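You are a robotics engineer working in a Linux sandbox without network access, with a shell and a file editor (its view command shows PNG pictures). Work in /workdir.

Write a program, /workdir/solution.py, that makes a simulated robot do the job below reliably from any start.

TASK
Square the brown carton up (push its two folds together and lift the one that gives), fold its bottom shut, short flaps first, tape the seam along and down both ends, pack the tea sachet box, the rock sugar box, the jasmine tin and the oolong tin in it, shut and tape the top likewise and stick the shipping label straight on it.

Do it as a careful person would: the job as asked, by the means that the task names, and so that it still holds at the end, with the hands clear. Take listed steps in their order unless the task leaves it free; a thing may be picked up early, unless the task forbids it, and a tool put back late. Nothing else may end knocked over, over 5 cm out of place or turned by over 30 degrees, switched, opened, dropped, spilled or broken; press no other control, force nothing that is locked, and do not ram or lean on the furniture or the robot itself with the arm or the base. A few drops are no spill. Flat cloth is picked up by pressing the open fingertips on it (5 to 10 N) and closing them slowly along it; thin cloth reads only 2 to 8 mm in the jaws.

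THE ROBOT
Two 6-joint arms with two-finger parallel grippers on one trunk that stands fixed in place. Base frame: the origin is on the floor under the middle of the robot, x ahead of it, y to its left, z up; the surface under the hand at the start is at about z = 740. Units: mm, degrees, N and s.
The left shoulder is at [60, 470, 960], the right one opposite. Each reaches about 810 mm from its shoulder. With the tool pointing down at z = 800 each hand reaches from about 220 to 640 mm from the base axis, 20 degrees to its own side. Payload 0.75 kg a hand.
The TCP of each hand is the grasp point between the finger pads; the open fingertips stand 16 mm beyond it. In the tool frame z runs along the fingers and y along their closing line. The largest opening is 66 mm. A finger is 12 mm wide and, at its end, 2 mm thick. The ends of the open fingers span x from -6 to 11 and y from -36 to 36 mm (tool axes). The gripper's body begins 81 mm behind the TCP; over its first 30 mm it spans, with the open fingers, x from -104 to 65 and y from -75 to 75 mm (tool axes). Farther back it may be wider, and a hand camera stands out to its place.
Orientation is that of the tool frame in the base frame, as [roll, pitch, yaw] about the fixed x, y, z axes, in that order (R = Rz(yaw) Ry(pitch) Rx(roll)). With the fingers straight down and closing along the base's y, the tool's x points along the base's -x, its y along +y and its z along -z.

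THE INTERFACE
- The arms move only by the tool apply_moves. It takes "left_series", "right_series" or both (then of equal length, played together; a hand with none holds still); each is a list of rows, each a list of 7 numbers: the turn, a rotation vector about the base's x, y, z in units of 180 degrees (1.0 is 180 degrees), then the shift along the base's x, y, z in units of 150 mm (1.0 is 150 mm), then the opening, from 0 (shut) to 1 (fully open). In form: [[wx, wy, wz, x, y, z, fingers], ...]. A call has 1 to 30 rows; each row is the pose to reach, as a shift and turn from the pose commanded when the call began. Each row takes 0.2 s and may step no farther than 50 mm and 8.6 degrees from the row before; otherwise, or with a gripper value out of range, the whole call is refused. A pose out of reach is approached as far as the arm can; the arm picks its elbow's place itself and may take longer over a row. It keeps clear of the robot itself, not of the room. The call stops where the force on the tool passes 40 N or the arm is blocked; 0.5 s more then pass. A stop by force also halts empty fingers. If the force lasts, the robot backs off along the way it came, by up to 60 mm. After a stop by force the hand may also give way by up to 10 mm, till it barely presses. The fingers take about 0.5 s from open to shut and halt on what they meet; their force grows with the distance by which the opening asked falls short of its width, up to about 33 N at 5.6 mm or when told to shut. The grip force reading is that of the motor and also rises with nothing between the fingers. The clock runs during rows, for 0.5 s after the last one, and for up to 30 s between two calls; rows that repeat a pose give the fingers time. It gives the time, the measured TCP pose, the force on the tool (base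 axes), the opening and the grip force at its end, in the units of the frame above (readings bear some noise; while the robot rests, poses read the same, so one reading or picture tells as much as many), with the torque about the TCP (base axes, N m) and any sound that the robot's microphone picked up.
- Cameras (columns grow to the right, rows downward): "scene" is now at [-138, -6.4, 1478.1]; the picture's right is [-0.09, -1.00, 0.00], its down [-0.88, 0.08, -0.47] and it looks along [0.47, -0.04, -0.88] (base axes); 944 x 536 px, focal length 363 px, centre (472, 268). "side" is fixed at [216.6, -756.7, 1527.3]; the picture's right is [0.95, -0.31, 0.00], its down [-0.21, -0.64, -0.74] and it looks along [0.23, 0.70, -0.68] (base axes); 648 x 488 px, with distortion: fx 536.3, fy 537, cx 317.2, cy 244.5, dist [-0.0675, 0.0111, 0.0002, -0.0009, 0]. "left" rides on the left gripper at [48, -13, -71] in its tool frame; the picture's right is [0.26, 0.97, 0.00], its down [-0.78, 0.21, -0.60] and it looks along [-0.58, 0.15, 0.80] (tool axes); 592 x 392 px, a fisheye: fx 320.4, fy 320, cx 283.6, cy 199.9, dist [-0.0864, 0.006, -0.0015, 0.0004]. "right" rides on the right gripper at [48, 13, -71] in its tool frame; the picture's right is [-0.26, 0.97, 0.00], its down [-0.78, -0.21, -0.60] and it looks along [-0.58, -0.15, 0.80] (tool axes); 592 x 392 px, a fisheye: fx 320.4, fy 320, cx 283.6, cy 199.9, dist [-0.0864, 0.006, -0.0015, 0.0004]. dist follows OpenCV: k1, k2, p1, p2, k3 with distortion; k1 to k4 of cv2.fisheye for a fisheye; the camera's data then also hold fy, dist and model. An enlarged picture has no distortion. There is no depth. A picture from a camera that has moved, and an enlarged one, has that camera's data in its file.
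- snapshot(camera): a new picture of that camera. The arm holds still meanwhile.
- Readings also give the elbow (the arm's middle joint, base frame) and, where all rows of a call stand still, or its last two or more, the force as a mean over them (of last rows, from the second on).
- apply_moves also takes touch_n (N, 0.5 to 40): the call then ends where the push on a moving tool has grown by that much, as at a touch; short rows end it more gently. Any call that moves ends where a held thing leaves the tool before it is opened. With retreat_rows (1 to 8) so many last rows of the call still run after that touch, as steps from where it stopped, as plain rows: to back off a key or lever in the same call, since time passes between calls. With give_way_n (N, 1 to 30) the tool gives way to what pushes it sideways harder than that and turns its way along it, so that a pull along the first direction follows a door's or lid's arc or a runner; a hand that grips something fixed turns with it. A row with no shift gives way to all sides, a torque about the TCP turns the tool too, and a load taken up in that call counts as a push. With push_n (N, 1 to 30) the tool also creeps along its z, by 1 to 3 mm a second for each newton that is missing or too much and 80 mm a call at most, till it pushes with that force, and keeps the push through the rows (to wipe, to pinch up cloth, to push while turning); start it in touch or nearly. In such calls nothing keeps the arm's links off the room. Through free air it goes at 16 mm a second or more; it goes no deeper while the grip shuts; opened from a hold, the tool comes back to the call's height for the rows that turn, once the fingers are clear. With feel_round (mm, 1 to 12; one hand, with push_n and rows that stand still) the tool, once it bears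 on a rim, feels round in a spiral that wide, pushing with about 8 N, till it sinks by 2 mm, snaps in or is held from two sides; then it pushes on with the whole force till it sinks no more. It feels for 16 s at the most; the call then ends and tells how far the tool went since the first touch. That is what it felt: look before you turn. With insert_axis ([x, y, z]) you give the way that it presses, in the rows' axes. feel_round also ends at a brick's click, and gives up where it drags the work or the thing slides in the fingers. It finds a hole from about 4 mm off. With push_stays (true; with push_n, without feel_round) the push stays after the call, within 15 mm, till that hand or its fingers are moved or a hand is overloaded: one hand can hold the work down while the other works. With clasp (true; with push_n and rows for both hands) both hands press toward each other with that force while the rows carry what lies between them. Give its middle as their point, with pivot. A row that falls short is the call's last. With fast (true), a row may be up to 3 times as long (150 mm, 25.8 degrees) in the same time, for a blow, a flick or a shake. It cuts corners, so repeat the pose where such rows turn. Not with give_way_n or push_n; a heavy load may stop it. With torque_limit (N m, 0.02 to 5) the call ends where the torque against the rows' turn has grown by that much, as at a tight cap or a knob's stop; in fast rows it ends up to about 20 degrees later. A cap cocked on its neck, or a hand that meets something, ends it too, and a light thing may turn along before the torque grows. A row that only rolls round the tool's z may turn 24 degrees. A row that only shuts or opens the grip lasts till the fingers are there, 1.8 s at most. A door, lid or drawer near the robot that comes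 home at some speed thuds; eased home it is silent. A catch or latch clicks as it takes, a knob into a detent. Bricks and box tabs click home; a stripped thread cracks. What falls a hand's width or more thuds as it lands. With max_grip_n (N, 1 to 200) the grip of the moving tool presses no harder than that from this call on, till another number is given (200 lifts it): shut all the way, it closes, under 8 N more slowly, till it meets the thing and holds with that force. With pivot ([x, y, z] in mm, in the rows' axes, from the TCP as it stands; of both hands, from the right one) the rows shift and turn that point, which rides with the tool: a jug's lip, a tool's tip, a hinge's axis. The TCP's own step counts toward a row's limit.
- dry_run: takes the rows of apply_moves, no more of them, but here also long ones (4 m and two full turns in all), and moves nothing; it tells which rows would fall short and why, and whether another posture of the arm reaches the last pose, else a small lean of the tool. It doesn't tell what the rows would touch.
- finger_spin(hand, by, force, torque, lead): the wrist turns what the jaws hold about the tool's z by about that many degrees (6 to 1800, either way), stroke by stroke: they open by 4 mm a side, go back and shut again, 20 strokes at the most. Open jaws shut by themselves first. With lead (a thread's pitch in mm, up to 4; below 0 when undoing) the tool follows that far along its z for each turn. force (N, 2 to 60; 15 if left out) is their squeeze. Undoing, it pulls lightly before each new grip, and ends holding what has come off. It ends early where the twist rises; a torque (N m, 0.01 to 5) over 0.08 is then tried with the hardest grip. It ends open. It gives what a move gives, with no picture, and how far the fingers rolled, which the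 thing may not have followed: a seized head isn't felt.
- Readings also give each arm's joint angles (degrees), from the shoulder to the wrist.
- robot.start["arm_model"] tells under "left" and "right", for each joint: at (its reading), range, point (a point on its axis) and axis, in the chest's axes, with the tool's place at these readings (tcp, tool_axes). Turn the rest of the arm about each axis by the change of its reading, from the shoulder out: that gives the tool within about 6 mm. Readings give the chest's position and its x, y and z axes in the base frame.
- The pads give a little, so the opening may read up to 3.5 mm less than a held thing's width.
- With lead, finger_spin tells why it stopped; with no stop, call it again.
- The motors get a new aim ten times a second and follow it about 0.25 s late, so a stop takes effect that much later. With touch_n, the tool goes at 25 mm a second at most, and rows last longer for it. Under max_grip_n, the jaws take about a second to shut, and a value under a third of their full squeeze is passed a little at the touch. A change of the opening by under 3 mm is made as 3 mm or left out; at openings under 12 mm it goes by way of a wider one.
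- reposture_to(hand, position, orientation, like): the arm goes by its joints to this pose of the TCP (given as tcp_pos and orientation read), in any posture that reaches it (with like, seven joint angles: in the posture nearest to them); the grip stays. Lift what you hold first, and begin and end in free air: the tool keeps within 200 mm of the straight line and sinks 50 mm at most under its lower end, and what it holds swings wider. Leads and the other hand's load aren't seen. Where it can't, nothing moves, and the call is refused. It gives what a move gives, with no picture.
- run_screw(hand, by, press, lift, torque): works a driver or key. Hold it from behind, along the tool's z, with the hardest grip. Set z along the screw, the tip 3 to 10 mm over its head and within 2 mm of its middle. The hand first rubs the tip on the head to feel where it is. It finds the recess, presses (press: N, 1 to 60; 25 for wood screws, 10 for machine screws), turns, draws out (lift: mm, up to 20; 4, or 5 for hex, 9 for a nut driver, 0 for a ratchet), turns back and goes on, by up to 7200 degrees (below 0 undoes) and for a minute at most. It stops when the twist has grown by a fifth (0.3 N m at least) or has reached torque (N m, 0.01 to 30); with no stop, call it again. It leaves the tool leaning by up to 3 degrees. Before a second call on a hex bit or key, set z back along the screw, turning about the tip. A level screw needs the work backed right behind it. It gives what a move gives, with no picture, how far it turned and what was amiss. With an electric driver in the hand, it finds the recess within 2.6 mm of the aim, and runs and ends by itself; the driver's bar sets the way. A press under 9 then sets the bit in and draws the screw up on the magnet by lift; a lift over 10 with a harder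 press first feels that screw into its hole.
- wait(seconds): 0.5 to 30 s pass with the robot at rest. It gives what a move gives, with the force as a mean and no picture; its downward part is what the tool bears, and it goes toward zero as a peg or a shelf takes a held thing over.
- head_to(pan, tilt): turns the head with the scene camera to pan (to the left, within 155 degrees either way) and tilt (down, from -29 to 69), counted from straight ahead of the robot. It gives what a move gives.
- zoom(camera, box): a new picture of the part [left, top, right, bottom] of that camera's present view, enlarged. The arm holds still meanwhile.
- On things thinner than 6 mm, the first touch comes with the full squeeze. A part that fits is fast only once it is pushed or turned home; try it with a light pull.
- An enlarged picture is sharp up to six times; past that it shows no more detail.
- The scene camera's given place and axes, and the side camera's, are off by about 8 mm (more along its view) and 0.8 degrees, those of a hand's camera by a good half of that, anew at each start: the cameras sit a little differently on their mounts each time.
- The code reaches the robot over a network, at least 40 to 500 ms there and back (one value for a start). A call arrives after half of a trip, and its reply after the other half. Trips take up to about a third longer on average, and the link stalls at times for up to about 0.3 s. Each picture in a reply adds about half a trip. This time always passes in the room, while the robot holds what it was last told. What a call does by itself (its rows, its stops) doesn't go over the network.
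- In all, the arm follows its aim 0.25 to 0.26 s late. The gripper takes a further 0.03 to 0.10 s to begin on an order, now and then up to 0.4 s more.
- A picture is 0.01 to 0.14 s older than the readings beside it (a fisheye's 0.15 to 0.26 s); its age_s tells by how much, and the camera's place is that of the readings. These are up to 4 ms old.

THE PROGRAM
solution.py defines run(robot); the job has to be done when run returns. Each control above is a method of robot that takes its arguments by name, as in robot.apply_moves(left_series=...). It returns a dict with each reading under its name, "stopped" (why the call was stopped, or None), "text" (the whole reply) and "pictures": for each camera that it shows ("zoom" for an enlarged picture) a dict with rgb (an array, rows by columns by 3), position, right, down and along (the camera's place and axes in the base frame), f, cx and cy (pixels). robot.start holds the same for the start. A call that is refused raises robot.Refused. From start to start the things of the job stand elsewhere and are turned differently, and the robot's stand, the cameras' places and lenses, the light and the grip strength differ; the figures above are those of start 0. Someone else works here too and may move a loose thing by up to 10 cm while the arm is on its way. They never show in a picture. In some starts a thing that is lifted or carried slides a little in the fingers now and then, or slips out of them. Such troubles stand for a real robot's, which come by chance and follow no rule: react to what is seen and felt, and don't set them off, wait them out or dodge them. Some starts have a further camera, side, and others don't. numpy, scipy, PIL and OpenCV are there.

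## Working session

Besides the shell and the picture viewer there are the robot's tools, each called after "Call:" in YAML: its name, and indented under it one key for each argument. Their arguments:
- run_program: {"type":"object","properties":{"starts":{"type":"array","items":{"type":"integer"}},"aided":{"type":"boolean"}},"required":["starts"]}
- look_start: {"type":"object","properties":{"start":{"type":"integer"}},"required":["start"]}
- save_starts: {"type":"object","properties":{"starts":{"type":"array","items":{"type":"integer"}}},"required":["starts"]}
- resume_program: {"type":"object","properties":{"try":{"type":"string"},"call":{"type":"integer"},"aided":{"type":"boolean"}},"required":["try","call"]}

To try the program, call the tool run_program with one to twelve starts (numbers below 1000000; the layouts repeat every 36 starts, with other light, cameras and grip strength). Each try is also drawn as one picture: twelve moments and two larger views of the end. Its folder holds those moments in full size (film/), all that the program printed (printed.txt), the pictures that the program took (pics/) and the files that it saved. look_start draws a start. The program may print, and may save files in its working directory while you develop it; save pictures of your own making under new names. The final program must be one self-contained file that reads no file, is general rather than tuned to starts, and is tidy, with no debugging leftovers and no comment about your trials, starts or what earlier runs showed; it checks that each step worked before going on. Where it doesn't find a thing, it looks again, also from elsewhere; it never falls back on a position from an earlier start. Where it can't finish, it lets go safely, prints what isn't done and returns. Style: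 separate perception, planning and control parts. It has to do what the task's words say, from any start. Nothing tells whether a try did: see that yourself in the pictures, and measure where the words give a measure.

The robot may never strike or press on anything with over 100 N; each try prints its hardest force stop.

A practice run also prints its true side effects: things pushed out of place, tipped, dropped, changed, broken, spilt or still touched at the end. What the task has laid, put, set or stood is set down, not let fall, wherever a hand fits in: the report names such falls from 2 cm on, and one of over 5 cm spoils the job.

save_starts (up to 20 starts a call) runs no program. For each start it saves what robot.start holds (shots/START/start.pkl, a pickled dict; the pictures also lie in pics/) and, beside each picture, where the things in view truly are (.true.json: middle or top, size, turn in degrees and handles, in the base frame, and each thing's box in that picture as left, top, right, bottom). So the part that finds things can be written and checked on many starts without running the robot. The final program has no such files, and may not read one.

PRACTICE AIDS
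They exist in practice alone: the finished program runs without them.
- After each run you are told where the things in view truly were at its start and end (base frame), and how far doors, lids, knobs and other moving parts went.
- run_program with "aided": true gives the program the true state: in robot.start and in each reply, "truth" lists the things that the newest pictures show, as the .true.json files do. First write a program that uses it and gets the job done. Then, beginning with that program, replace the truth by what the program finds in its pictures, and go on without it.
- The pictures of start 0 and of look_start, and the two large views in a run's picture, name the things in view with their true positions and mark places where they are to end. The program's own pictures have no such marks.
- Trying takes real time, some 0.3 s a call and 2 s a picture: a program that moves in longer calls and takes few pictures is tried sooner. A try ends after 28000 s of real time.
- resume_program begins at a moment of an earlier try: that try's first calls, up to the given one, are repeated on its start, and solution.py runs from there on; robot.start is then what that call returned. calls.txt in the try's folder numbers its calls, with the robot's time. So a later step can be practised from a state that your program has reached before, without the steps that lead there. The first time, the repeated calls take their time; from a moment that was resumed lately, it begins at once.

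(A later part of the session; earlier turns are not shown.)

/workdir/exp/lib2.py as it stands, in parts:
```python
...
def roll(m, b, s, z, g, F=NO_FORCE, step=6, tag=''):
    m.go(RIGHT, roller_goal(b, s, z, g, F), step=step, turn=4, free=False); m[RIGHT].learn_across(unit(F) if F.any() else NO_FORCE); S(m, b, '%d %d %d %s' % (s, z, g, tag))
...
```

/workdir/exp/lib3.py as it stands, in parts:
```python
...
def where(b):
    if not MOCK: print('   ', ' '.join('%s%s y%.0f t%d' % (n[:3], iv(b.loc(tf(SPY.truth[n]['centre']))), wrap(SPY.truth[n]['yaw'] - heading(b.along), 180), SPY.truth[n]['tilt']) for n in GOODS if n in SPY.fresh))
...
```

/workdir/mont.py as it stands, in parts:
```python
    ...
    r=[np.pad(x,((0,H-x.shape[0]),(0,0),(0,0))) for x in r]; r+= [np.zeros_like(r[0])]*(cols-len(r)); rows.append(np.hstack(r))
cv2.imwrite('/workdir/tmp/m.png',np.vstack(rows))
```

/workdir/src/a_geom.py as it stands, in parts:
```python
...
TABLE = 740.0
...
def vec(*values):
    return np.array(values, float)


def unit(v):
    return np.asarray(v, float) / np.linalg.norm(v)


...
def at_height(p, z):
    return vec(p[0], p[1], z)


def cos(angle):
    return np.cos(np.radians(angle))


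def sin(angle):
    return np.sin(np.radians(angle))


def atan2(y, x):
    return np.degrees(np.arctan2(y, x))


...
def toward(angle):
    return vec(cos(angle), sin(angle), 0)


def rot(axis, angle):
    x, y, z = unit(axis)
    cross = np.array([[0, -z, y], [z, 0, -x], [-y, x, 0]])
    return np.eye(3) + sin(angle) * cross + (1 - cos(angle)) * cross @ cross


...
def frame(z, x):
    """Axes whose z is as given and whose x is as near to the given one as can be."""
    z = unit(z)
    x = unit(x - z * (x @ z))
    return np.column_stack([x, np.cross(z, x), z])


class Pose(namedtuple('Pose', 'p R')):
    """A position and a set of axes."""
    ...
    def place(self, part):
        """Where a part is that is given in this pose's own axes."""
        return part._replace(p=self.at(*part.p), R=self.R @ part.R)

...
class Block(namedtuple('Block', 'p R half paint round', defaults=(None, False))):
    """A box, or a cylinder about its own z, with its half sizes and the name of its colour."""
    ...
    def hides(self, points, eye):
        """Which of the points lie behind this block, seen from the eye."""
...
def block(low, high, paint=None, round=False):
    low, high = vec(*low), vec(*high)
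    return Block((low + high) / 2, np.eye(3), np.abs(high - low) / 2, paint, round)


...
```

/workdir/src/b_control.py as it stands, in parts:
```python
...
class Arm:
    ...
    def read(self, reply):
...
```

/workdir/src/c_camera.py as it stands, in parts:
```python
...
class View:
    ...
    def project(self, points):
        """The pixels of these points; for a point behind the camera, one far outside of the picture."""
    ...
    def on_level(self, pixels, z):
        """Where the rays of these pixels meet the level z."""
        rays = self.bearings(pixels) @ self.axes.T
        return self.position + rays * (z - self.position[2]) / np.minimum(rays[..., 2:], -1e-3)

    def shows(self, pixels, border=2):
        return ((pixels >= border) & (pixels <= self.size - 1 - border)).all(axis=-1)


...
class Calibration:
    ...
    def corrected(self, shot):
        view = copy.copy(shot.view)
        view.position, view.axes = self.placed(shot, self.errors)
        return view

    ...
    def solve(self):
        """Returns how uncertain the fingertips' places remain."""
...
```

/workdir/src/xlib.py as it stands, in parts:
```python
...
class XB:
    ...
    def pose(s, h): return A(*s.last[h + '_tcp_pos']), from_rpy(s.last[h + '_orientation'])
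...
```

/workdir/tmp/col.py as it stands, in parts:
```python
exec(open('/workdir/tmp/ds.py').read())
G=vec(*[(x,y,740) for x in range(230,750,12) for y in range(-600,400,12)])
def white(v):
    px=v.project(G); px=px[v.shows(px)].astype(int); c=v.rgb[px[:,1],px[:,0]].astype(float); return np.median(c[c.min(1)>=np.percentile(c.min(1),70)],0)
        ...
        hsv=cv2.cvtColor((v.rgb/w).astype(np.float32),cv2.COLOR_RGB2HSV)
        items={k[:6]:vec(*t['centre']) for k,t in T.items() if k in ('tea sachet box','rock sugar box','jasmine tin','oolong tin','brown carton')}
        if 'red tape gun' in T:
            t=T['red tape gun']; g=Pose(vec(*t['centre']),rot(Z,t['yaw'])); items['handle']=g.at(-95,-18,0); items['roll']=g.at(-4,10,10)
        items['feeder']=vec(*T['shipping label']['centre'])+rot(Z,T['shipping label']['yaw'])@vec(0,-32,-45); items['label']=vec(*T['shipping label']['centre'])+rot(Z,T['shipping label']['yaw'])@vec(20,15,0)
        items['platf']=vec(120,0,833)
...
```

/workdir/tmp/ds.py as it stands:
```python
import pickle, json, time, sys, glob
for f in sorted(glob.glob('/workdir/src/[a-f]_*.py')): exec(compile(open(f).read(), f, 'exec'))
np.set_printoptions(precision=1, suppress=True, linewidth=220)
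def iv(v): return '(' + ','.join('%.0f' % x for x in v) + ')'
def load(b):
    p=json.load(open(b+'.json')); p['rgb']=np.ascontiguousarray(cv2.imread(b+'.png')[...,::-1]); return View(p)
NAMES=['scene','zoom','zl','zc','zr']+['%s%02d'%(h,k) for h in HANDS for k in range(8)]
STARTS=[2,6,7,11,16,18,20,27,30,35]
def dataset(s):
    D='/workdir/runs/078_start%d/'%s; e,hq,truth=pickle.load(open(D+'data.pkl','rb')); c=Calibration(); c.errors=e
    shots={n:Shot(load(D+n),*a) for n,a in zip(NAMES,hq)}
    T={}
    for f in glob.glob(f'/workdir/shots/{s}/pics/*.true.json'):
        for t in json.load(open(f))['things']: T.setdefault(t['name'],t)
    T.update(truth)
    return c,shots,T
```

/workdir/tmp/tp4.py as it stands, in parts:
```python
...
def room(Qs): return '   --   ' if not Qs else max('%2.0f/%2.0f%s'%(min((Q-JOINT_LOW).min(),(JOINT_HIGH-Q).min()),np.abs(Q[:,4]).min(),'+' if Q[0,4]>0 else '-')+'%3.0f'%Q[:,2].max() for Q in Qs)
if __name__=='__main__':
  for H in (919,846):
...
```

```bash
cd /workdir && cat > src/d_shapes.py <<'EOF'


# ======================================================================================
# Perception: the shapes of the things
# ======================================================================================

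Kind = namedtuple('Kind', 'half paint round')
TEA, SUGAR, JASMINE, OOLONG = 'tea sachet box', 'rock sugar box', 'jasmine tin', 'oolong tin'
GOODS = {TEA: Kind(vec(55, 27.5, 21), 'purple', False), SUGAR: Kind(vec(47.5, 25, 18), 'yellow', False),
         JASMINE: Kind(vec(27.5, 27.5, 21), 'green', True), OOLONG: Kind(vec(27.5, 27.5, 21), 'red', True)}

# The tape gun lies on its side, with x toward its nose and z up.
GUN_HEIGHT = 29.0
GUN_ROLLER, GUN_NOSE = vec(141.5, -50.5, 0), vec(141.5, -50.5, -GUN_HEIGHT)
GUN_PARTS = [block((-14, -42.5, -24), (91, 62.5, 24), 'orange', round=True),
             block((-153.5, -30, -15), (-33.5, -5.6, 15), 'red'),
             block((129.5, -62.5, -26), (153.5, -38.5, 26), round=True)]

# The feeder's x is the way that its label points, away from the end that stands out.
LABEL_HALF, LABEL_HEIGHT = vec(57, 38, 0.3), 75.0
FEEDER_PARTS = [block((-32, -60, 0), (86, 60, 73), 'dark'),
                Block(Z * LABEL_HEIGHT, np.eye(3), LABEL_HALF, 'white')]

LONG, SHORT, WALL, FLAP, BOARD = 223.5, 153.5, 101.0, 75.0, 3.5
ON_FLAPS, UPRIGHT = TABLE + 177, TABLE + 104  # the height of the long flaps' creases
FLOOR = TABLE + 8


def placed(pose, parts):
    return [pose.place(part) for part in parts]


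def lying(x, y, yaw, z=TABLE):
    return Pose(vec(x, y, z), rot(Z, yaw))


def attitudes(kind):
    """The ways in which one of the goods can lie, the upright one first."""
    return [np.eye(3), rot(X, 90)] + ([] if kind.round else [rot(Y, 90)])


def resting(kind, attitude, x, y, yaw, floor=TABLE):
    return Block(vec(x, y, floor + np.abs(attitude[2]) @ kind.half), rot(Z, yaw) @ attitude, *kind)


def panel(start, end, middle, half):
    """A board from start to end that reaches to both sides along middle."""
    return Block((start + end) / 2, frame(np.cross(end - start, middle), end - start),
                 vec(np.linalg.norm(end - start) / 2, half, BOARD / 2), 'card')


class Tube(namedtuple('Tube', 'x y yaw opened')):
    """The carton lying on a long wall with its flaps out. Flat, it reaches out to the right of that wall."""

    @property
    def left(self):
        return toward(self.yaw + 90)

    def at(self, left, up=0):
        return vec(self.x, self.y, TABLE + up) + self.left * left

    def folds(self):
        return self.at(112), self.at(-112 - 150 * cos(self.opened))

    def blocks(self):
        lean = -self.left * cos(self.opened) + Z * sin(self.opened)
        rise = lean * SHORT + Z * BOARD * cos(self.opened)
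        corners = [self.at(LONG / 2, BOARD / 2), self.at(-LONG / 2, BOARD / 2)]
        corners += [corners[1] + rise, corners[0] + rise]
        return [panel(a, b, toward(self.yaw), WALL / 2 + FLAP) for a, b in zip(corners, corners[1:] + corners[:1])]


class Box(namedtuple('Box', 'x y yaw left right far near rim')):
    """The standing carton: its middle, the heading of its seam, how far each upper flap is folded in, its height."""

    @property
    def along(self):
        return toward(self.yaw)

    @property
    def across(self):
        return toward(self.yaw - 90)

    @property
    def flaps(self):
        return vec(*self[3:7])

    def at(self, along=0, across=0, up=0):
        """A point reckoned from the middle of the shut top: toward the left end, toward the far side, and up."""
        return vec(self.x, self.y, self.rim + 2 + up) + self.along * along + self.across * across

    def local(self, point):
        return np.array([self.along, self.across, Z]) @ (point - self.at())

    def folded(self, left, right, far, near):
        return self._replace(left=left, right=right, far=far, near=near)

    def blocks(self):
        """The four walls, then their flaps."""
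        walls, flaps = [], []
        for out, depth, width, drop, angle in zip(
                (self.along, -self.along, self.across, -self.across), (LONG, LONG, SHORT, SHORT),
                (SHORT, SHORT, LONG, LONG), (6, 6, 2, 2), self.flaps):
            crease, side = self.at(up=-drop) + out * depth / 2, np.cross(out, Z)
            walls.append(panel(at_height(crease, TABLE), crease, side, (width + BOARD) / 2))
            flaps.append(panel(crease, crease + FLAP * (Z * cos(angle) - out * sin(angle)), side, (width - BOARD) / 2 - 1))
        return walls + flaps
EOF
cat > src/e_fit.py <<'EOF'


# ======================================================================================
# Perception: fitting shapes to pictures
# ======================================================================================

# The least and the greatest hue, saturation and brightness, where the table is white.
PAINTS = {'card': ((18, 0.25, 0.15), (39, 0.9, 9)), 'orange': ((20, 0.58, 0.2), (37, 1, 9)),
          'yellow': ((38, 0.42, 0.3), (58, 1, 9)), 'green': ((95, 0.22, 0.15), (165, 1, 9)),
          'purple': ((265, 0.22, 0.1), (325, 1, 9)), 'red': ((-15, 0.42, 0.2), (15, 1, 9)),
          'dark': ((-99, 0, 0), (999, 0.33, 0.45)), 'white': ((-99, 0, 0.62), (999, 0.17, 9))}
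WORKTOP = vec(*[(x, y, TABLE) for x in range(230, 750, 12) for y in range(-600, 400, 12)])

Outline = namedtuple('Outline', 'part own points normals inner')
Fit = namedtuple('Fit', 'values share length')  # the share of the outline in view that was found, and its length


def table_colour(view):
    pixels = view.project(WORKTOP)
    colours = view.rgb[tuple(pixels[view.shows(pixels)].astype(int).T[::-1])].astype(float)
    return np.median(colours[colours.min(axis=1) >= np.percentile(colours.min(axis=1), 70)], axis=0)


class Picture:
    """A view whose pixels are sorted by colour."""

    def __init__(self, view, white):
        self.view = view
        self.hsv = cv2.cvtColor((cv2.GaussianBlur(view.rgb, (0, 0), 0.7) / white).astype(np.float32), cv2.COLOR_RGB2HSV)
        self.hsv[..., 0] -= 360 * (self.hsv[..., 0] > 335)
        self.layers = {name: cv2.inRange(self.hsv, *limits).astype(np.float32) / 255 for name, limits in PAINTS.items()}
        self.layers['dark'] *= 1 - np.max([self.layers[name] for name in ('card', 'green', 'purple')], axis=0)
        self.layers['shade'] = np.log(self.hsv[..., 2] + 0.05)
        self.layers['seen'] = np.ones_like(self.layers['shade'])

    def sample(self, points, *layers):
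        pixels = self.view.project(points)
        return [ndimage.map_coordinates(self.layers[name], [pixels[..., 1], pixels[..., 0]], order=1) for name in layers]

    def patches(self, paint, height, least):
        """The middles of this paint's patches, taken to be at that height, that cover at least so many mm²."""
        mask = cv2.morphologyEx(self.layers[paint].astype(np.uint8), cv2.MORPH_CLOSE, np.ones((3, 3)))
        _, _, stats, middles = cv2.connectedComponentsWithStats(mask)
        points = self.view.on_level(middles, height)
        areas = stats[:, 4] * (np.linalg.norm(points - self.view.position, axis=1) / self.view.focal[0]) ** 2
        return [points[k] for k in np.argsort(-areas) if k and areas[k] > least]


def outline(blocks, eye, screens=(), spacing=5):
    """Points on the painted blocks' outlines that the eye can see, with outward normals across the line of sight."""
    found = []
    for index, part in enumerate(blocks):
        corners = part.corners()
        local = (corners - eye) @ frame(part.p - eye, vec(0.3, 1, 0.1))
        if part.paint is None or local[:, 2].min() < 5:
            continue
        ring = corners[cv2.convexHull((local[:, :2] / local[:, 2:]).astype(np.float32), returnPoints=False)[:, 0]]
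        sides = np.roll(ring, -1, axis=0) - ring
        lengths = np.linalg.norm(sides, axis=1)
        side, rest = np.divmod(np.interp(np.arange(spacing / 2, lengths.sum(), spacing),
                                         np.r_[0, np.cumsum(lengths)], np.arange(len(ring) + 1)), 1)
        points = ring[side.astype(int)] + sides[side.astype(int)] * rest[:, None]
        normals = np.cross(sides[side.astype(int)], points - eye)
        normals /= np.linalg.norm(normals, axis=1, keepdims=True)
        hidden, inner = np.zeros((2, len(points)), bool)
        for other in [*blocks[:index], *blocks[index + 1:], *screens]:
            hidden |= other.hides(points + normals * 1.5, eye)
            if other.paint == part.paint:
                inner |= other.hides(2 * (points + normals * 3) - eye, eye)
        columns = np.full(len(points), index), (points - part.p) @ part.R, points, normals, inner
        found.append([column[~hidden] for column in columns])
    return Outline(*map(np.concatenate, zip(*found))) if found else None


def edges_near(line, blocks, picture, reach):
    """For each point of an outline: how far out the best edge lies, how clear it is, and whether the spot is in view."""
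    step = max(reach / 12, 0.4)
    count, width = int(reach / step), max(int(3.5 / step), 4)
    offsets = (np.arange(-count - width, count + width) + 0.5) * step
    probes = line.points[:, None] + line.normals[:, None] * offsets[:, None]
    paints = np.array([blocks[index].paint for index in line.part])
    seen, dark, shade, *layers = picture.sample(probes, 'seen', 'dark', 'shade', *np.unique(paints))
    paint = np.array(layers)[np.unique(paints, return_inverse=True)[1], np.arange(len(paints))]
    blind = np.maximum(1 - seen, dark * ~np.isin(paints, ('dark', 'white'))[:, None])

    def sides(values, size):
        sums = np.pad(np.cumsum(values, axis=1), ((0, 0), (1, 0)))
        middle = np.arange(width, width + 2 * count + 1)
        return (sums[:, middle] - sums[:, middle - size]) / size, (sums[:, middle + size] - sums[:, middle]) / size

    inside, outside = sides(paint, width)
    contrast = np.abs(np.subtract(*sides(shade, max(int(1.6 / step), 1))))
    clear = np.where(line.inner[:, None], inside * contrast / (contrast + 0.06), inside - outside)
    clear *= np.maximum(*sides(blind, width)) < 0.4
    places = np.arange(-count, count + 1) * step
    best = (clear * (1 - 0.3 * (places / reach) ** 2)).argmax(axis=1)
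    middle = slice(width + count - 3, width + count + 3)
    return places[best], clear[np.arange(len(best)), best], blind[:, middle].mean(axis=1) < 0.3


def fit(shape, start, spread, pictures, reaches=(16, 10, 6, 4, 3), screens=()):
    """The values, each within about its spread of start, for which the blocks of shape(values) match the pictures."""
    start, spread = vec(*start), vec(*spread)
    values = start.copy()
    for reach in reaches:
        blocks = shape(values)
        nudged = [shape(values + step) for step in np.eye(len(values)) * 0.1]
        places, axes = np.array([[b.p for b in s] for s in nudged]), np.array([[b.R for b in s] for s in nudged])
        rows = [np.zeros((0, len(values) + 4))]
        for picture in pictures:
            line = outline(blocks, picture.view.position, screens)
            if line is None or not len(line.part):
                continue
            moved = places[:, line.part] + np.einsum('vnij,nj->vni', axes[:, line.part], line.own) - line.points
            grain = np.linalg.norm(line.points - picture.view.position, axis=1) / picture.view.focal[0]
            rows.append(np.column_stack([np.einsum('vni,ni->nv', moved, line.normals) / 0.1, 0.15 / (1 + grain ** 2),
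                                         *edges_near(line, blocks, picture, reach)]))
        rows = np.vstack(rows)
        slopes, (trust, misses, clear, in_view) = rows[:, :-4], rows[:, -4:].T
        change = np.zeros(len(values))
        for scale in (1, 0.6, 0.35, 0.35):
            weights = trust * (clear > 0.4) * clear / (1 + ((misses - slopes @ change) / (scale * reach)) ** 2) ** 2
            change = np.linalg.solve(slopes.T @ (slopes * weights[:, None]) + np.diag(spread ** -2),
                                     slopes.T @ (weights * misses) + (start - values) / spread ** 2)
        values += change
    matched = ((clear > 0.4) & (np.abs(misses - slopes @ change) < 2.5)).sum()
    return Fit(values, matched / max(((in_view > 0) | (clear > 0.4)).sum(), 1), 5 * matched)


def merit(found):
    return found.share ** 2 * found.length


def best_fit(shape, starts, spread, pictures, reach=30, screens=()):
    """Fits roughly from each of the starts, and closely from the best of them."""
    rough = [fit(shape, start, spread, pictures, (reach, reach / 2, reach / 4, 4), screens) for start in starts]
    return fit(shape, max(rough, key=merit).values, spread, pictures, (8, 5, 4, 3), screens) if rough else None
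EOF
cat > tmp/t1.py <<'EOF'
exec(open('/workdir/tmp/ds.py').read())
def draw(pic, blocks, im=None, screens=()):
    im = pic.view.rgb[..., ::-1].copy() if im is None else im
    line = outline(blocks, pic.view.position, screens)
    if line is None: return im
    k, cl, iv_ = edges_near(line, blocks, pic, 3)
    for p, c, v, inn in zip(pic.view.project(line.points), cl, iv_, line.inner):
        if abs(p).max() < 3000: cv2.circle(im, tuple(np.round(p).astype(int)), 1, ((0,255,0) if not inn else (255,255,0)) if c > .4 else (0,0,255) if v else (255,0,255), -1)
    return im
if __name__ == '__main__':
  ims=[]
  for s in STARTS:
    c,shots,T=dataset(s); W=table_colour(c.corrected(shots['scene'])); P={n:Picture(c.corrected(shots[n]),W) for n in NAMES[:5]}
    o='%2d'%s; A=[];B=[]; allb=[]; t0=time.time()
    for name,kind in GOODS.items():
        t=T[name]; pics=[P['zl'],P['zc']]
        f=fit(lambda v:[resting(kind,np.eye(3),*v)],(t['centre'][0]+6,t['centre'][1]-5,t['yaw']+7),(50,50,30),pics); A.append(f.values[:2]); B.append(t['centre'][:2]); o+=' %s %.2f/%d y%.1f'%(name[:3],f.share,f.length,0 if kind.round else f.values[2]-t['yaw']); allb.append(resting(kind,np.eye(3),*f.values))
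    t=T['brown carton']; f=fit(lambda v:Tube(*v,2).blocks(),(t['centre'][0]+6,t['centre'][1]-5,t['yaw']+93),(50,50,30),[P['zc']]); A.append(f.values[:2]); B.append(t['centre'][:2]); o+=' tube %.2f/%d y%.1f'%(f.share,f.length,f.values[2]-t['yaw']-90); allb+=Tube(*f.values,2).blocks()
    t=T['red tape gun']; f=fit(lambda v:placed(lying(*v,TABLE+GUN_HEIGHT),GUN_PARTS),(t['centre'][0]+6,t['centre'][1]-5,t['yaw']+3),(50,50,30),[P['zr']]); A.append(f.values[:2]); B.append(t['centre'][:2]); o+=' gun %.2f/%d y%.1f'%(f.share,f.length,f.values[2]-t['yaw']); allb+=placed(lying(*f.values,TABLE+GUN_HEIGHT),GUN_PARTS)
    t=T['shipping label']; f=fit(lambda v:placed(lying(*v),FEEDER_PARTS),(t['centre'][0]+6,t['centre'][1]-5,t['yaw']+93),(50,50,30),[P['zr']]); A.append(f.values[:2]); B.append(t['centre'][:2]); o+=' feed %.2f/%d y%.1f'%(f.share,f.length,f.values[2]-t['yaw']-90); allb+=placed(lying(*f.values),FEEDER_PARTS)
    A=np.array(A);B=np.array(B,float); a,b=A-A.mean(0),B-B.mean(0); th=atan2(np.sum(b[:,0]*a[:,1]-b[:,1]*a[:,0]),np.sum(a*b)); res=a-b@rot(Z,th)[:2,:2].T
    print(o,'t%.1f'%(time.time()-t0),'\n     frame %.1f %s res'%(th,iv(A.mean(0)-B.mean(0))),*[iv(r) for r in res])
    if s in (18,2): ims+=[draw(P['zr'],allb),draw(P['zc'],allb)]
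  cv2.imwrite('/workdir/tmp/m.png',np.vstack([np.hstack(ims[:2]),np.hstack(ims[2:])]))
EOF
OMP_NUM_THREADS=1 python3 tmp/t1.py
```

```text
 2 tea 0.51/390 y-0.4 roc 0.87/490 y-1.6 jas 0.71/360 y0.0 ool 0.87/445 y0.0 tube 0.50/825 y-0.0 gun 0.77/395 y-4.1 feed 0.69/695 y-1.0 t0.2 
     frame -0.6 (-1,-0) res (1,-1) (-1,-2) (1,0) (-0,-1) (-1,-4) (1,7) (-1,3)
 6 tea 0.58/480 y5.9 roc 0.98/645 y0.9 jas 0.73/185 y0.0 ool 0.76/195 y0.0 tube 0.66/1640 y-0.0 gun 0.65/480 y-1.7 feed 0.70/700 y-0.9 t0.2 
     frame -0.2 (-4,1) res (-1,1) (0,-2) (3,1) (-3,-3) (3,-1) (-1,4) (-1,0)
 7 tea 0.52/420 y0.0 roc 1.00/630 y1.6 jas 0.99/495 y0.0 ool 0.83/425 y0.0 tube 0.59/1460 y0.7 gun 0.69/490 y-1.6 feed 0.78/775 y-0.0 t0.2 
     frame 0.3 (2,5) res (-6,-0) (2,-0) (3,1) (1,1) (1,-1) (-0,-0) (-0,-1)
11 tea 0.52/330 y-0.3 roc 0.96/690 y1.9 jas 0.73/185 y0.0 ool 0.88/225 y0.0 tube 0.61/1525 y0.4 gun 0.69/510 y-2.1 feed 0.79/785 y-0.5 t0.2 
     frame 0.0 (6,1) res (-6,3) (2,-0) (3,2) (-0,-1) (0,-1) (0,-1) (-0,-2)
16 tea 0.64/525 y0.2 roc 1.00/720 y0.2 jas 0.84/430 y0.0 ool 1.00/510 y0.0 tube 0.49/1110 y-0.2 gun 0.76/510 y-1.9 feed 0.79/785 y-0.3 t0.2 
     frame 0.0 (3,0) res (-6,0) (4,3) (1,-0) (0,1) (0,-1) (0,-1) (1,-1)
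18 tea 0.58/440 y-0.5 roc 1.00/720 y0.0 jas 0.86/375 y0.0 ool 0.82/210 y0.0 tube 0.66/1645 y0.8 gun 0.72/510 y-2.1 feed 0.71/715 y-0.6 t0.2 
     frame -0.5 (-2,-0) res (3,1) (-1,0) (1,2) (-2,-0) (-1,1) (1,-1) (-1,-2)
20 tea 0.45/355 y0.7 roc 1.00/720 y0.8 jas 0.94/480 y0.0 ool 0.98/460 y0.0 tube 0.46/835 y0.6 gun 0.74/500 y-1.7 feed 0.79/785 y-0.1 t0.2 
     frame 0.3 (0,1) res (-6,-3) (1,1) (1,1) (2,2) (2,-0) (1,-1) (0,0)
27 tea 0.46/255 y-0.2 roc 0.98/620 y1.2 jas 0.79/405 y0.0 ool 0.98/500 y0.0 tube 0.59/1245 y-0.2 gun 0.68/490 y-2.2 feed 0.86/865 y0.3 t0.2 
     frame 0.2 (-1,-1) res (-4,-3) (3,-0) (-0,-0) (2,0) (2,-3) (-1,3) (-1,3)
30 tea 0.48/135 y0.2 roc 0.99/490 y-1.0 jas 0.77/395 y0.0 ool 0.94/480 y0.0 tube 0.56/955 y0.4 gun 0.65/445 y-1.7 feed 0.57/560 y0.1 t0.2 
     frame -0.3 (-12,0) res (-1,-9) (-1,-1) (3,0) (4,0) (0,-0) (-1,7) (-4,3)
35 tea 0.44/340 y-0.8 roc 1.00/720 y-0.9 jas 0.91/465 y0.0 ool 1.00/255 y0.0 tube 0.73/1280 y0.3 gun 0.64/480 y-2.3 feed 0.86/860 y-0.5 t0.2 
     frame -0.5 (-4,-3) res (-6,-3) (1,-0) (3,1) (-0,0) (0,-1) (1,2) (1,1)
```

View /workdir/tmp/m.png

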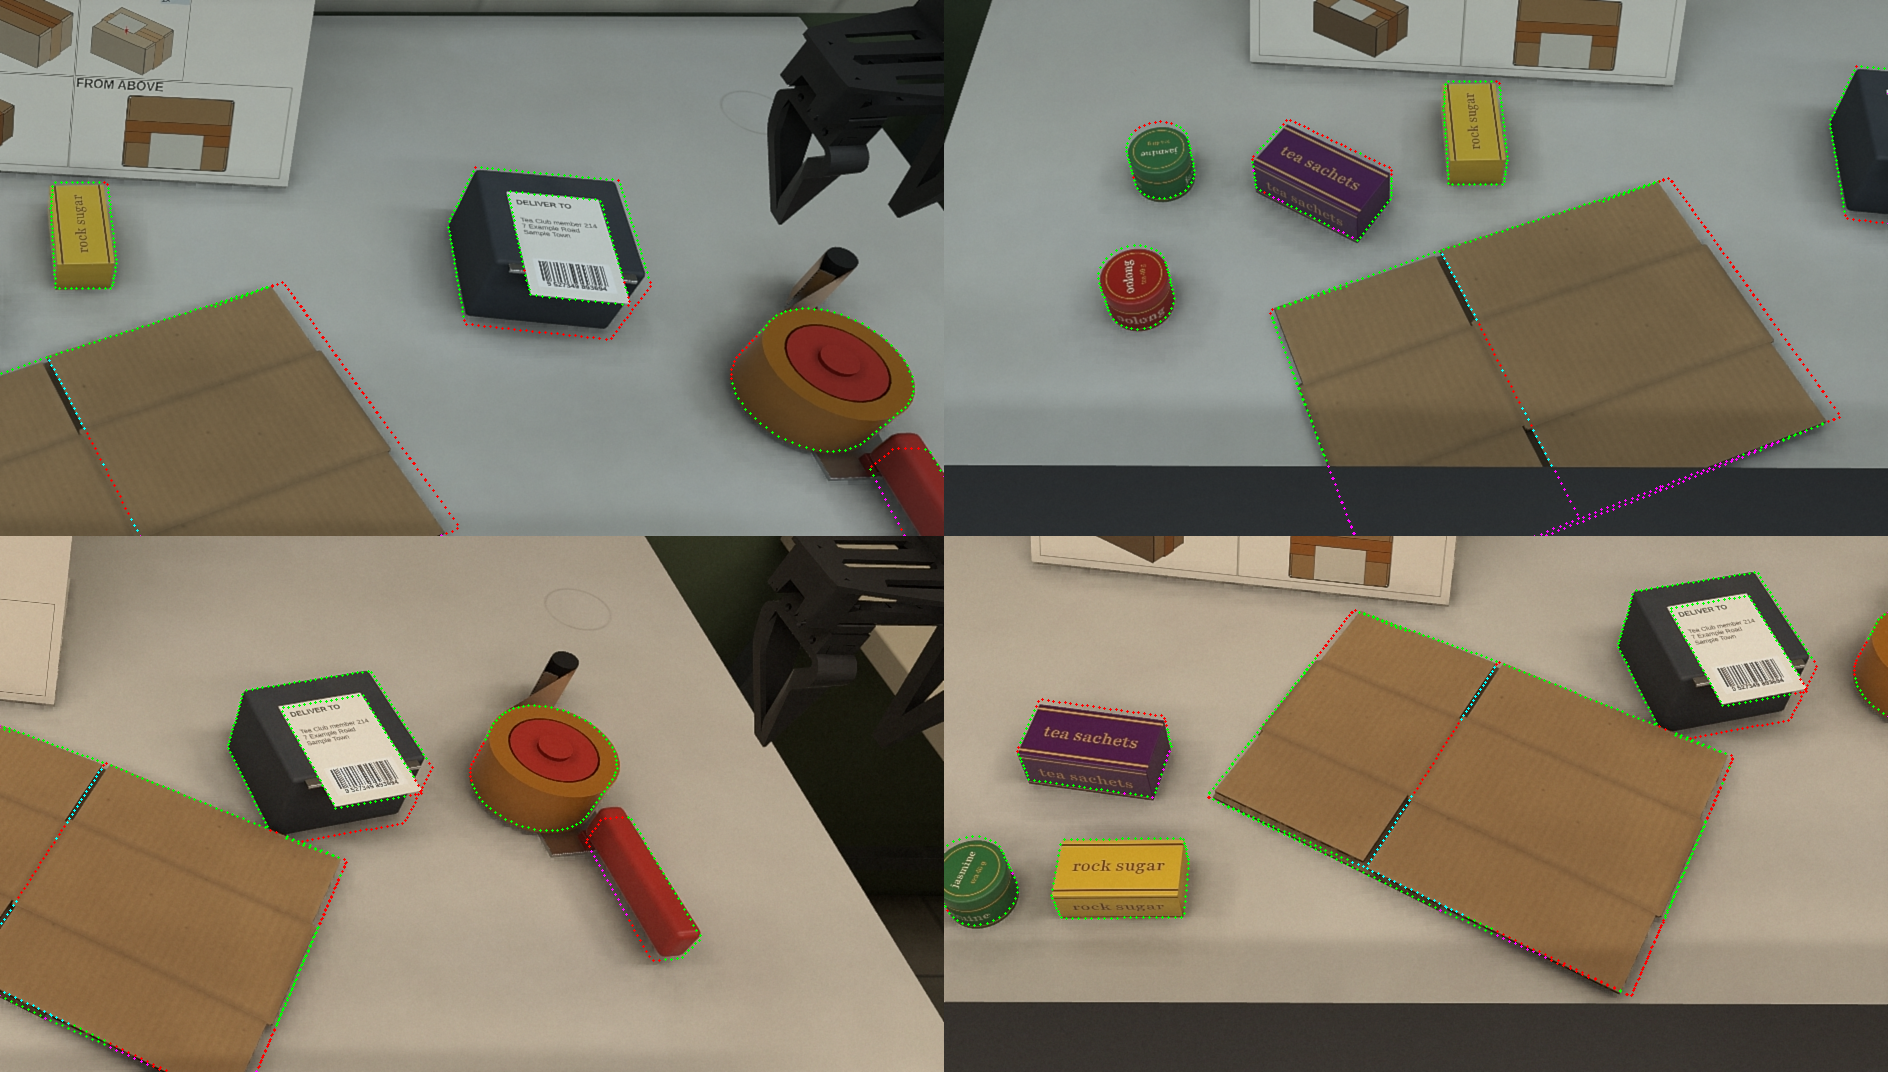

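```bash
cd /workdir && python3 - <<'EOF'
p='/workdir/src/d_shapes.py'; s=open(p).read()
a=s.index("        rise = lean * SHORT"); b=s.index("class Box(")
s=s[:a]+'''        corners = [self.at(110, BOARD), self.at(-110, BOARD)]
        corners += [corners[1] + 150 * lean, corners[0] + 150 * lean]
        parts = []
        for a, b in zip(corners, corners[1:] + corners[:1]):
            inset, out = 2 * unit(b - a), np.cross(toward(self.yaw), unit(b - a)) * BOARD / 2
            parts.append(panel(a + inset + out, b - inset + out, toward(self.yaw), WALL / 2 + FLAP))
        return parts


'''+s[b:]
s=s.replace("return self.at(112), self.at(-112 - 150 * cos(self.opened))","return self.at(110), self.at(-110 - 150 * cos(self.opened))")
open(p,'w').write(s)
p='/workdir/src/e_fit.py'; s=open(p).read()
s=s.replace('''        self.layers['dark'] *=''','''        print_size = int(5 * view.focal[0] / max(view.position[2] - TABLE, 250) / 2) * 2 + 1
        for kind in GOODS.values():
            self.layers[kind.paint] = cv2.morphologyEx(self.layers[kind.paint], cv2.MORPH_CLOSE, np.ones((print_size,) * 2))
        self.layers['dark'] *=''')
open(p,'w').write(s)
EOF
cat > tmp/t2.py <<'EOF'
__name__='x'; exec(open('/workdir/tmp/t1.py').read())
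print(Tube(0,0,0,2).blocks()[0].p,Tube(0,0,0,90).blocks()[2].p)
G=[];F=[];L=[]
for s in STARTS:
    c,shots,T=dataset(s); W=table_colour(c.corrected(shots['scene'])); P={n:Picture(c.corrected(shots[n]),W) for n in NAMES[:5]}
    A=[];B=[];o=''
    for name,kind in GOODS.items():
        t=T[name]; f=fit(lambda v:[resting(kind,np.eye(3),*v)],(t['centre'][0]+6,t['centre'][1]-5,t['yaw']+7),(50,50,30),[P['zl'],P['zc']]); A.append(f.values[:2]); B.append(t['centre'][:2]); o+=' %.2f'%f.share
    t=T['brown carton']; f=fit(lambda v:Tube(*v,2).blocks(),(t['centre'][0]+6,t['centre'][1]-5,t['yaw']+93),(50,50,30),[P['zc']]); A.append(f.values[:2]); B.append(t['centre'][:2]); o+=' %.2f y%.1f'%(f.share,f.values[2]-t['yaw']-90)
    t=T['shipping label']; f=fit(lambda v:placed(lying(*v),FEEDER_PARTS[1:]),(t['centre'][0]+2,t['centre'][1]-2,t['yaw']+91),(50,50,30),[P['zr']],(10,6,4,3)); A.append(f.values[:2]); B.append(t['centre'][:2]); o+=' %.2f y%.1f'%(f.share,f.values[2]-t['yaw']-90); lab=f.values
    A=np.array(A);B=np.array(B,float); a,b=A-A.mean(0),B-B.mean(0); th=atan2(np.sum(b[:,0]*a[:,1]-b[:,1]*a[:,0]),np.sum(a*b)); res=a-b@rot(Z,th)[:2,:2].T
    print(s,o,'frame %.1f'%th,*[iv(r) for r in res])
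    def tf(p): return (vec(*p[:2])-B.mean(0))@rot(Z,th)[:2,:2].T+A.mean(0)
    t=T['red tape gun']; g=lying(*tf(t['centre']),t['yaw']+th,769)
    def gs(v): return placed(g,[Block(vec(v[0],v[1],0),np.eye(3),vec(v[2],v[2],v[3]),'orange',True),Block(vec(v[4],v[5],0),rot(Z,v[9]),vec(*v[6:9]),'red')])
    G.append(fit(gs,(38.5,10,52.5,24,-93.5,-17.8,60,12,15,0),[8]*10,[P['zr']]).values)
    F.append(fit(lambda v:placed(lying(*lab),[block((v[0],v[1],0),(v[2],v[3],v[4]),'dark')]),(-25,-60,86,60,73),[10,10,10,10,3],[P['zr']]).values)
print(np.array(G)); print(np.median(G,0)); print(np.median(F,0),np.std(F,0))
EOF
OMP_NUM_THREADS=1 python3 tmp/t2.py
```

```text
[  0.    0.  741.8] [ -0.   -0.  895.2]
2  0.67 0.88 0.75 0.82 0.77 y0.4 0.95 y-0.0 frame -0.3 (1,0) (1,-2) (-3,-2) (2,-1) (-1,-0) (0,4)
6  0.63 0.98 0.76 0.98 0.92 y-0.0 0.97 y-0.1 frame -0.1 (2,-1) (1,-0) (-1,-2) (0,0) (-1,0) (-1,2)
7  0.50 1.00 0.89 0.96 0.78 y0.7 0.97 y0.2 frame 0.4 (-3,-0) (1,-0) (0,1) (1,1) (-0,-0) (-0,-1)
11  0.68 1.00 0.75 1.00 0.78 y0.4 0.99 y-0.4 frame 0.1 (-0,1) (2,-0) (-1,-1) (0,0) (-1,0) (0,-1)
16  0.74 0.82 0.95 1.00 0.67 y-0.1 0.99 y-0.2 frame 0.1 (-0,0) (1,1) (0,-0) (-1,2) (-1,-1) (1,-1)
18  0.72 1.00 0.76 0.98 0.72 y0.3 0.91 y-0.3 frame -0.3 (0,-0) (-1,0) (2,2) (-2,0) (-1,-1) (1,-2)
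20  0.52 1.00 0.95 0.99 0.63 y0.5 0.99 y0.2 frame 0.3 (-2,1) (0,-0) (-1,1) (0,1) (1,-1) (0,-1)
27  0.66 1.00 0.79 1.00 0.82 y0.0 0.99 y0.2 frame 0.1 (-0,-0) (1,-1) (-2,-1) (1,-1) (1,1) (-1,3)
30  0.58 0.98 0.81 0.93 0.72 y0.4 0.88 y0.8 frame -0.1 (-0,-2) (-0,-1) (-1,-1) (3,1) (-0,0) (-1,4)
35  0.49 1.00 0.91 1.00 0.79 y0.6 0.99 y-0.6 frame -0.4 (-1,0) (1,-1) (0,-0) (0,-0) (-1,0) (1,1)
[[ 39.9  15.3  52.5  24.  -86.5 -11.4  60.   12.   15.    4.1]
 [ 36.4  13.5  52.5  24.  -90.8 -10.6  60.   12.   15.    0.5]
 [ 37.    8.7  52.5  24.  -91.8 -14.2  60.   12.   15.    0.3]
 [ 37.7   7.9  52.5  24.  -92.  -14.7  60.   12.   15.   -0.1]
 [ 37.2   7.5  52.5  24.  -92.8 -15.5  60.   12.   15.    0.1]
 [ 37.6   6.8  52.5  24.  -91.1 -16.8  60.   12.   15.    0.4]
 [ 37.    7.4  52.5  24.  -91.6 -15.7  60.   12.   15.    0.1]
 [ 39.4  10.7  52.5  24.  -88.9 -11.5  60.   12.   15.   -0.2]
 [ 36.5  14.6  52.5  24.  -89.6  -8.8  60.   12.   15.    0.7]
 [ 38.    9.9  52.5  24.  -90.2 -13.2  60.   12.   15.   -0. ]]
[ 37.4   9.3  52.5  24.  -90.9 -13.7  60.   12.   15.    0.2]
[-25.8 -60.   85.2  60.   72.2] [1.3 0.7 1.3 0.7 0.3]
```

```bash
cd /workdir && python3 - <<'EOF'
p='/workdir/src/e_fit.py'; s=open(p).read()
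s=s.replace("(points - part.p) @ part.R, points","(points - part.p) @ part.R / part.half, points")
s=s.replace("np.array([[b.R for b in s] for s in nudged])","np.array([[b.R * b.half for b in s] for s in nudged])")
open(p,'w').write(s)
EOF
OMP_NUM_THREADS=1 python3 tmp/t2.py | tail -8; cat > tmp/t3.py <<'EOF'
__name__='x'; exec(open('/workdir/tmp/t1.py').read())
ims=[]
for s in (7,35,20):
    c,shots,T=dataset(s); W=table_colour(c.corrected(shots['scene'])); P=Picture(c.corrected(shots['zl']),W)
    for name in (TEA,JASMINE):
        kind=GOODS[name]; t=T[name]; f=fit(lambda v:[resting(kind,np.eye(3),*v)],(t['centre'][0],t['centre'][1],t['yaw']),(50,50,30),[P]); b=resting(kind,np.eye(3),*f.values)
        x,y=P.view.project(b.p).astype(int); M=np.dstack([P.layers['dark'],P.layers[kind.paint],P.layers[kind.paint]])*255
        ims.append(np.vstack([cv2.resize(i[y-70:y+70,x-70:x+70].astype(np.uint8),(300,300)) for i in (draw(P,[b]),M)]))
cv2.imwrite('/workdir/tmp/m.png',np.hstack(ims))
EOF
OMP_NUM_THREADS=1 python3 tmp/t3.py
```

```text
 [ 37.    7.6  53.1  24.1 -88.9 -19.4  64.1   9.3  13.6   0. ]
 [ 37.7   6.9  52.9  24.1 -87.4 -20.3  63.7   8.6  14.8   0.2]
 [ 37.2   7.2  53.1  23.9 -88.3 -19.7  63.9   9.   13.9   0.1]
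 [ 39.4  10.8  52.7  24.  -85.5 -15.2  63.4   8.8  14.3  -0.2]
 [ 36.3  14.7  52.3  23.4 -86.9 -12.8  62.8   8.6  14.2   0.5]
 [ 38.3  10.   53.1  24.3 -86.7 -16.1  63.5   9.1  15.    0. ]]
[ 37.4   9.3  52.9  24.1 -87.5 -16.9  63.6   9.   14.4   0. ]
[-23.7 -58.6  83.4  59.4  72.7] [0.5 0.5 0.8 0.5 0.3]
```

View /workdir/tmp/m.png

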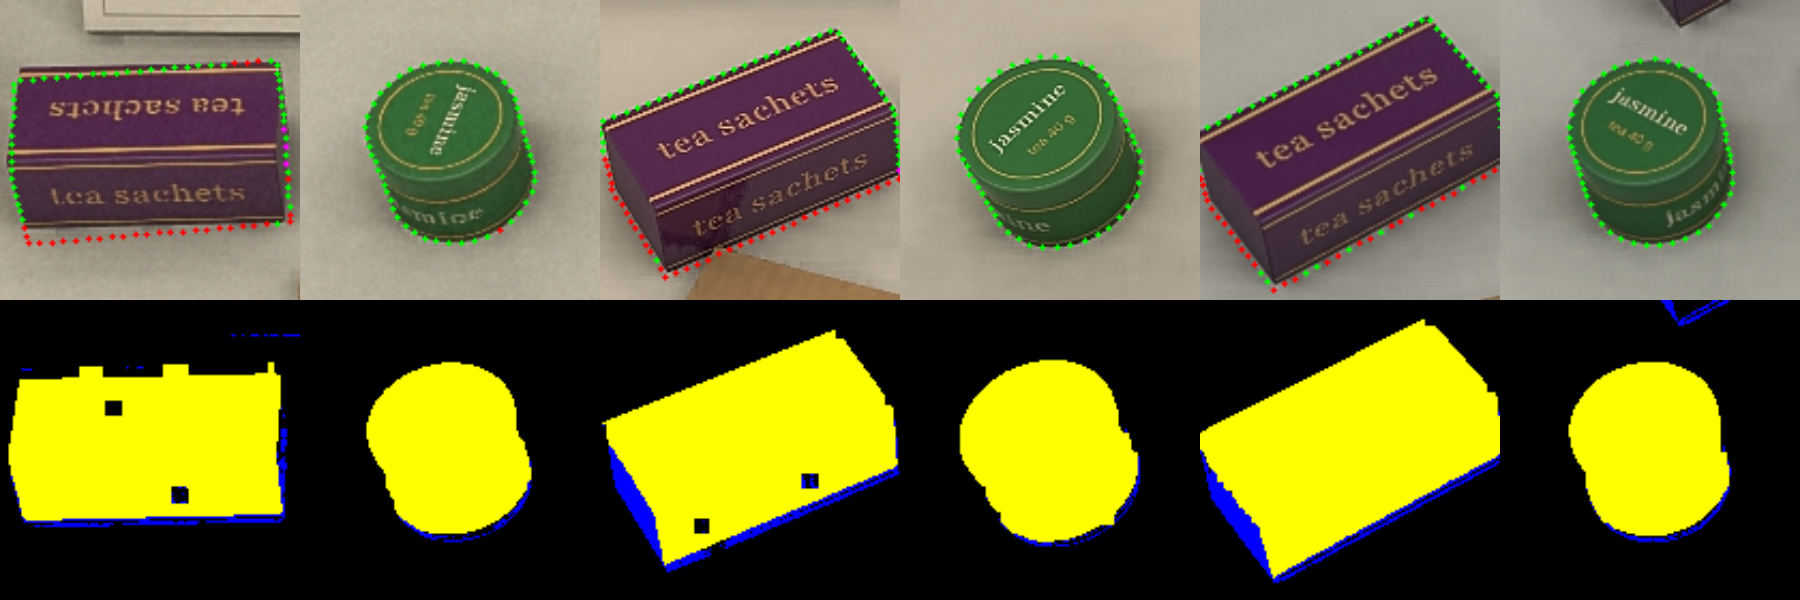

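```bash
cd /workdir && python3 - <<'EOF'
p='/workdir/src/e_fit.py'; s=open(p).read()
a=s.index("        print_size ="); b=s.index("        self.layers['shade']")
s=s[:a]+'''        brush = np.ones((int(2.5 * view.focal[0] / max(view.position[2] - TABLE, 250)) * 2 + 1,) * 2)
        card = cv2.morphologyEx(self.layers['card'], cv2.MORPH_OPEN, brush)
        print_or_shade = ((self.hsv[..., 1] > 0.25) | (self.hsv[..., 2] < 0.42)) * (1 - card)
        for paint in ('purple', 'green'):
            solid = cv2.morphologyEx(self.layers[paint], cv2.MORPH_OPEN, np.ones((3, 3)))
            self.layers[paint] = np.maximum(solid, cv2.dilate(solid, brush, iterations=3) * print_or_shade)
        for kind in GOODS.values():
            self.layers[kind.paint] = cv2.morphologyEx(self.layers[kind.paint], cv2.MORPH_CLOSE, brush)
        self.layers['dark'] *= 1 - np.max([self.layers[name] for name in ('card', 'green', 'purple')], axis=0)
'''+s[b:]
open(p,'w').write(s)
p='/workdir/src/d_shapes.py'; s=open(p).read()
s=s.replace("block((-153.5, -30, -15), (-33.5, -5.6, 15), 'red')","block((-150.5, -27.5, -14.5), (-24, -8.5, 14.5), 'red')")
s=s.replace("block((-32, -60, 0), (86, 60, 73), 'dark')","block((-24, -59, 0), (84, 59, 73), 'dark')")
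open(p,'w').write(s)
EOF
OMP_NUM_THREADS=1 python3 tmp/t1.py | cut -c1-170
```

```text
 2 tea 0.77/635 y-3.5 roc 0.88/500 y-1.5 jas 0.95/485 y0.0 ool 0.82/420 y0.0 tube 0.77/1305 y0.4 gun 0.82/470 y0.5 feed 0.96/935 y-0.2 t0.3 
     frame -0.4 (-2,-1) res (-1,-1) (0,-3) (-0,-1) (2,-1) (-2,-1) (1,4) (-0,3)
 6 tea 0.65/540 y-0.2 roc 0.98/640 y0.9 jas 1.00/255 y0.0 ool 0.98/250 y0.0 tube 0.92/2185 y-0.0 gun 0.81/610 y-0.2 feed 0.96/945 y-0.2 t0.2 
     frame -0.1 (-5,0) res (0,-2) (1,-1) (-0,-1) (1,-0) (-1,-0) (-0,3) (-1,2)
 7 tea 0.89/740 y0.8 roc 1.00/625 y1.6 jas 1.00/510 y0.0 ool 0.96/490 y0.0 tube 0.78/1950 y0.7 gun 0.88/685 y-0.2 feed 0.98/960 y0.3 t0.2 
     frame 0.3 (3,5) res (-0,0) (1,-0) (-0,1) (0,1) (-1,-0) (-0,-1) (-0,-0)
11 tea 0.70/455 y-0.2 roc 1.00/720 y1.4 jas 1.00/255 y0.0 ool 1.00/255 y0.0 tube 0.78/1990 y0.4 gun 0.86/670 y-0.7 feed 0.99/970 y-0.0 t0.2 
     frame 0.0 (6,0) res (-1,1) (2,0) (0,0) (-0,0) (-1,0) (-0,-1) (0,-1)
16 tea 1.00/830 y0.7 roc 0.82/590 y1.6 jas 1.00/510 y0.0 ool 1.00/510 y0.0 tube 0.67/1590 y-0.1 gun 0.88/680 y-0.5 feed 0.98/965 y0.1 t0.3 
     frame 0.1 (4,0) res (0,1) (1,1) (0,0) (-1,2) (-1,-1) (-1,-2) (1,-1)
18 tea 0.72/600 y-0.7 roc 1.00/720 y-0.1 jas 1.00/450 y0.0 ool 0.98/250 y0.0 tube 0.72/1825 y0.3 gun 0.86/665 y-0.6 feed 0.93/895 y0.1 t0.2 
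     frame -0.3 (-2,-1) res (2,0) (-0,1) (-1,1) (-1,1) (-0,0) (0,-2) (0,-1)
20 tea 0.99/825 y0.3 roc 1.00/720 y0.8 jas 1.00/510 y0.0 ool 0.99/460 y0.0 tube 0.63/1160 y0.5 gun 0.87/670 y-0.2 feed 0.98/965 y0.5 t0.3 
     frame 0.3 (2,1) res (0,1) (-0,0) (-0,1) (-0,1) (0,-1) (-0,-2) (0,-0)
27 tea 0.99/545 y-0.6 roc 1.00/625 y1.3 jas 1.00/510 y0.0 ool 1.00/510 y0.0 tube 0.82/2010 y0.0 gun 0.84/650 y-0.9 feed 0.98/960 y0.5 t0.2 
     frame 0.0 (0,-0) res (0,-1) (0,-1) (-1,-1) (1,-1) (1,0) (0,2) (-1,3)
30 tea 0.58/150 y0.2 roc 0.98/485 y-1.0 jas 0.99/505 y0.0 ool 0.93/475 y0.0 tube 0.72/1320 y0.4 gun 0.84/640 y-0.5 feed 0.94/895 y0.6 t0.3 
     frame -0.2 (-12,1) res (-1,-3) (-0,-2) (0,-2) (3,-0) (-0,-1) (-1,5) (-1,3)
35 tea 1.00/830 y-0.7 roc 1.00/720 y-1.6 jas 1.00/510 y0.0 ool 1.00/255 y0.0 tube 0.79/1485 y0.6 gun 0.85/645 y-1.0 feed 0.98/965 y-0.5 t0.3 
     frame -0.4 (-3,-2) res (0,-0) (0,-1) (0,-0) (-0,-0) (-1,0) (-0,1) (0,0)
```

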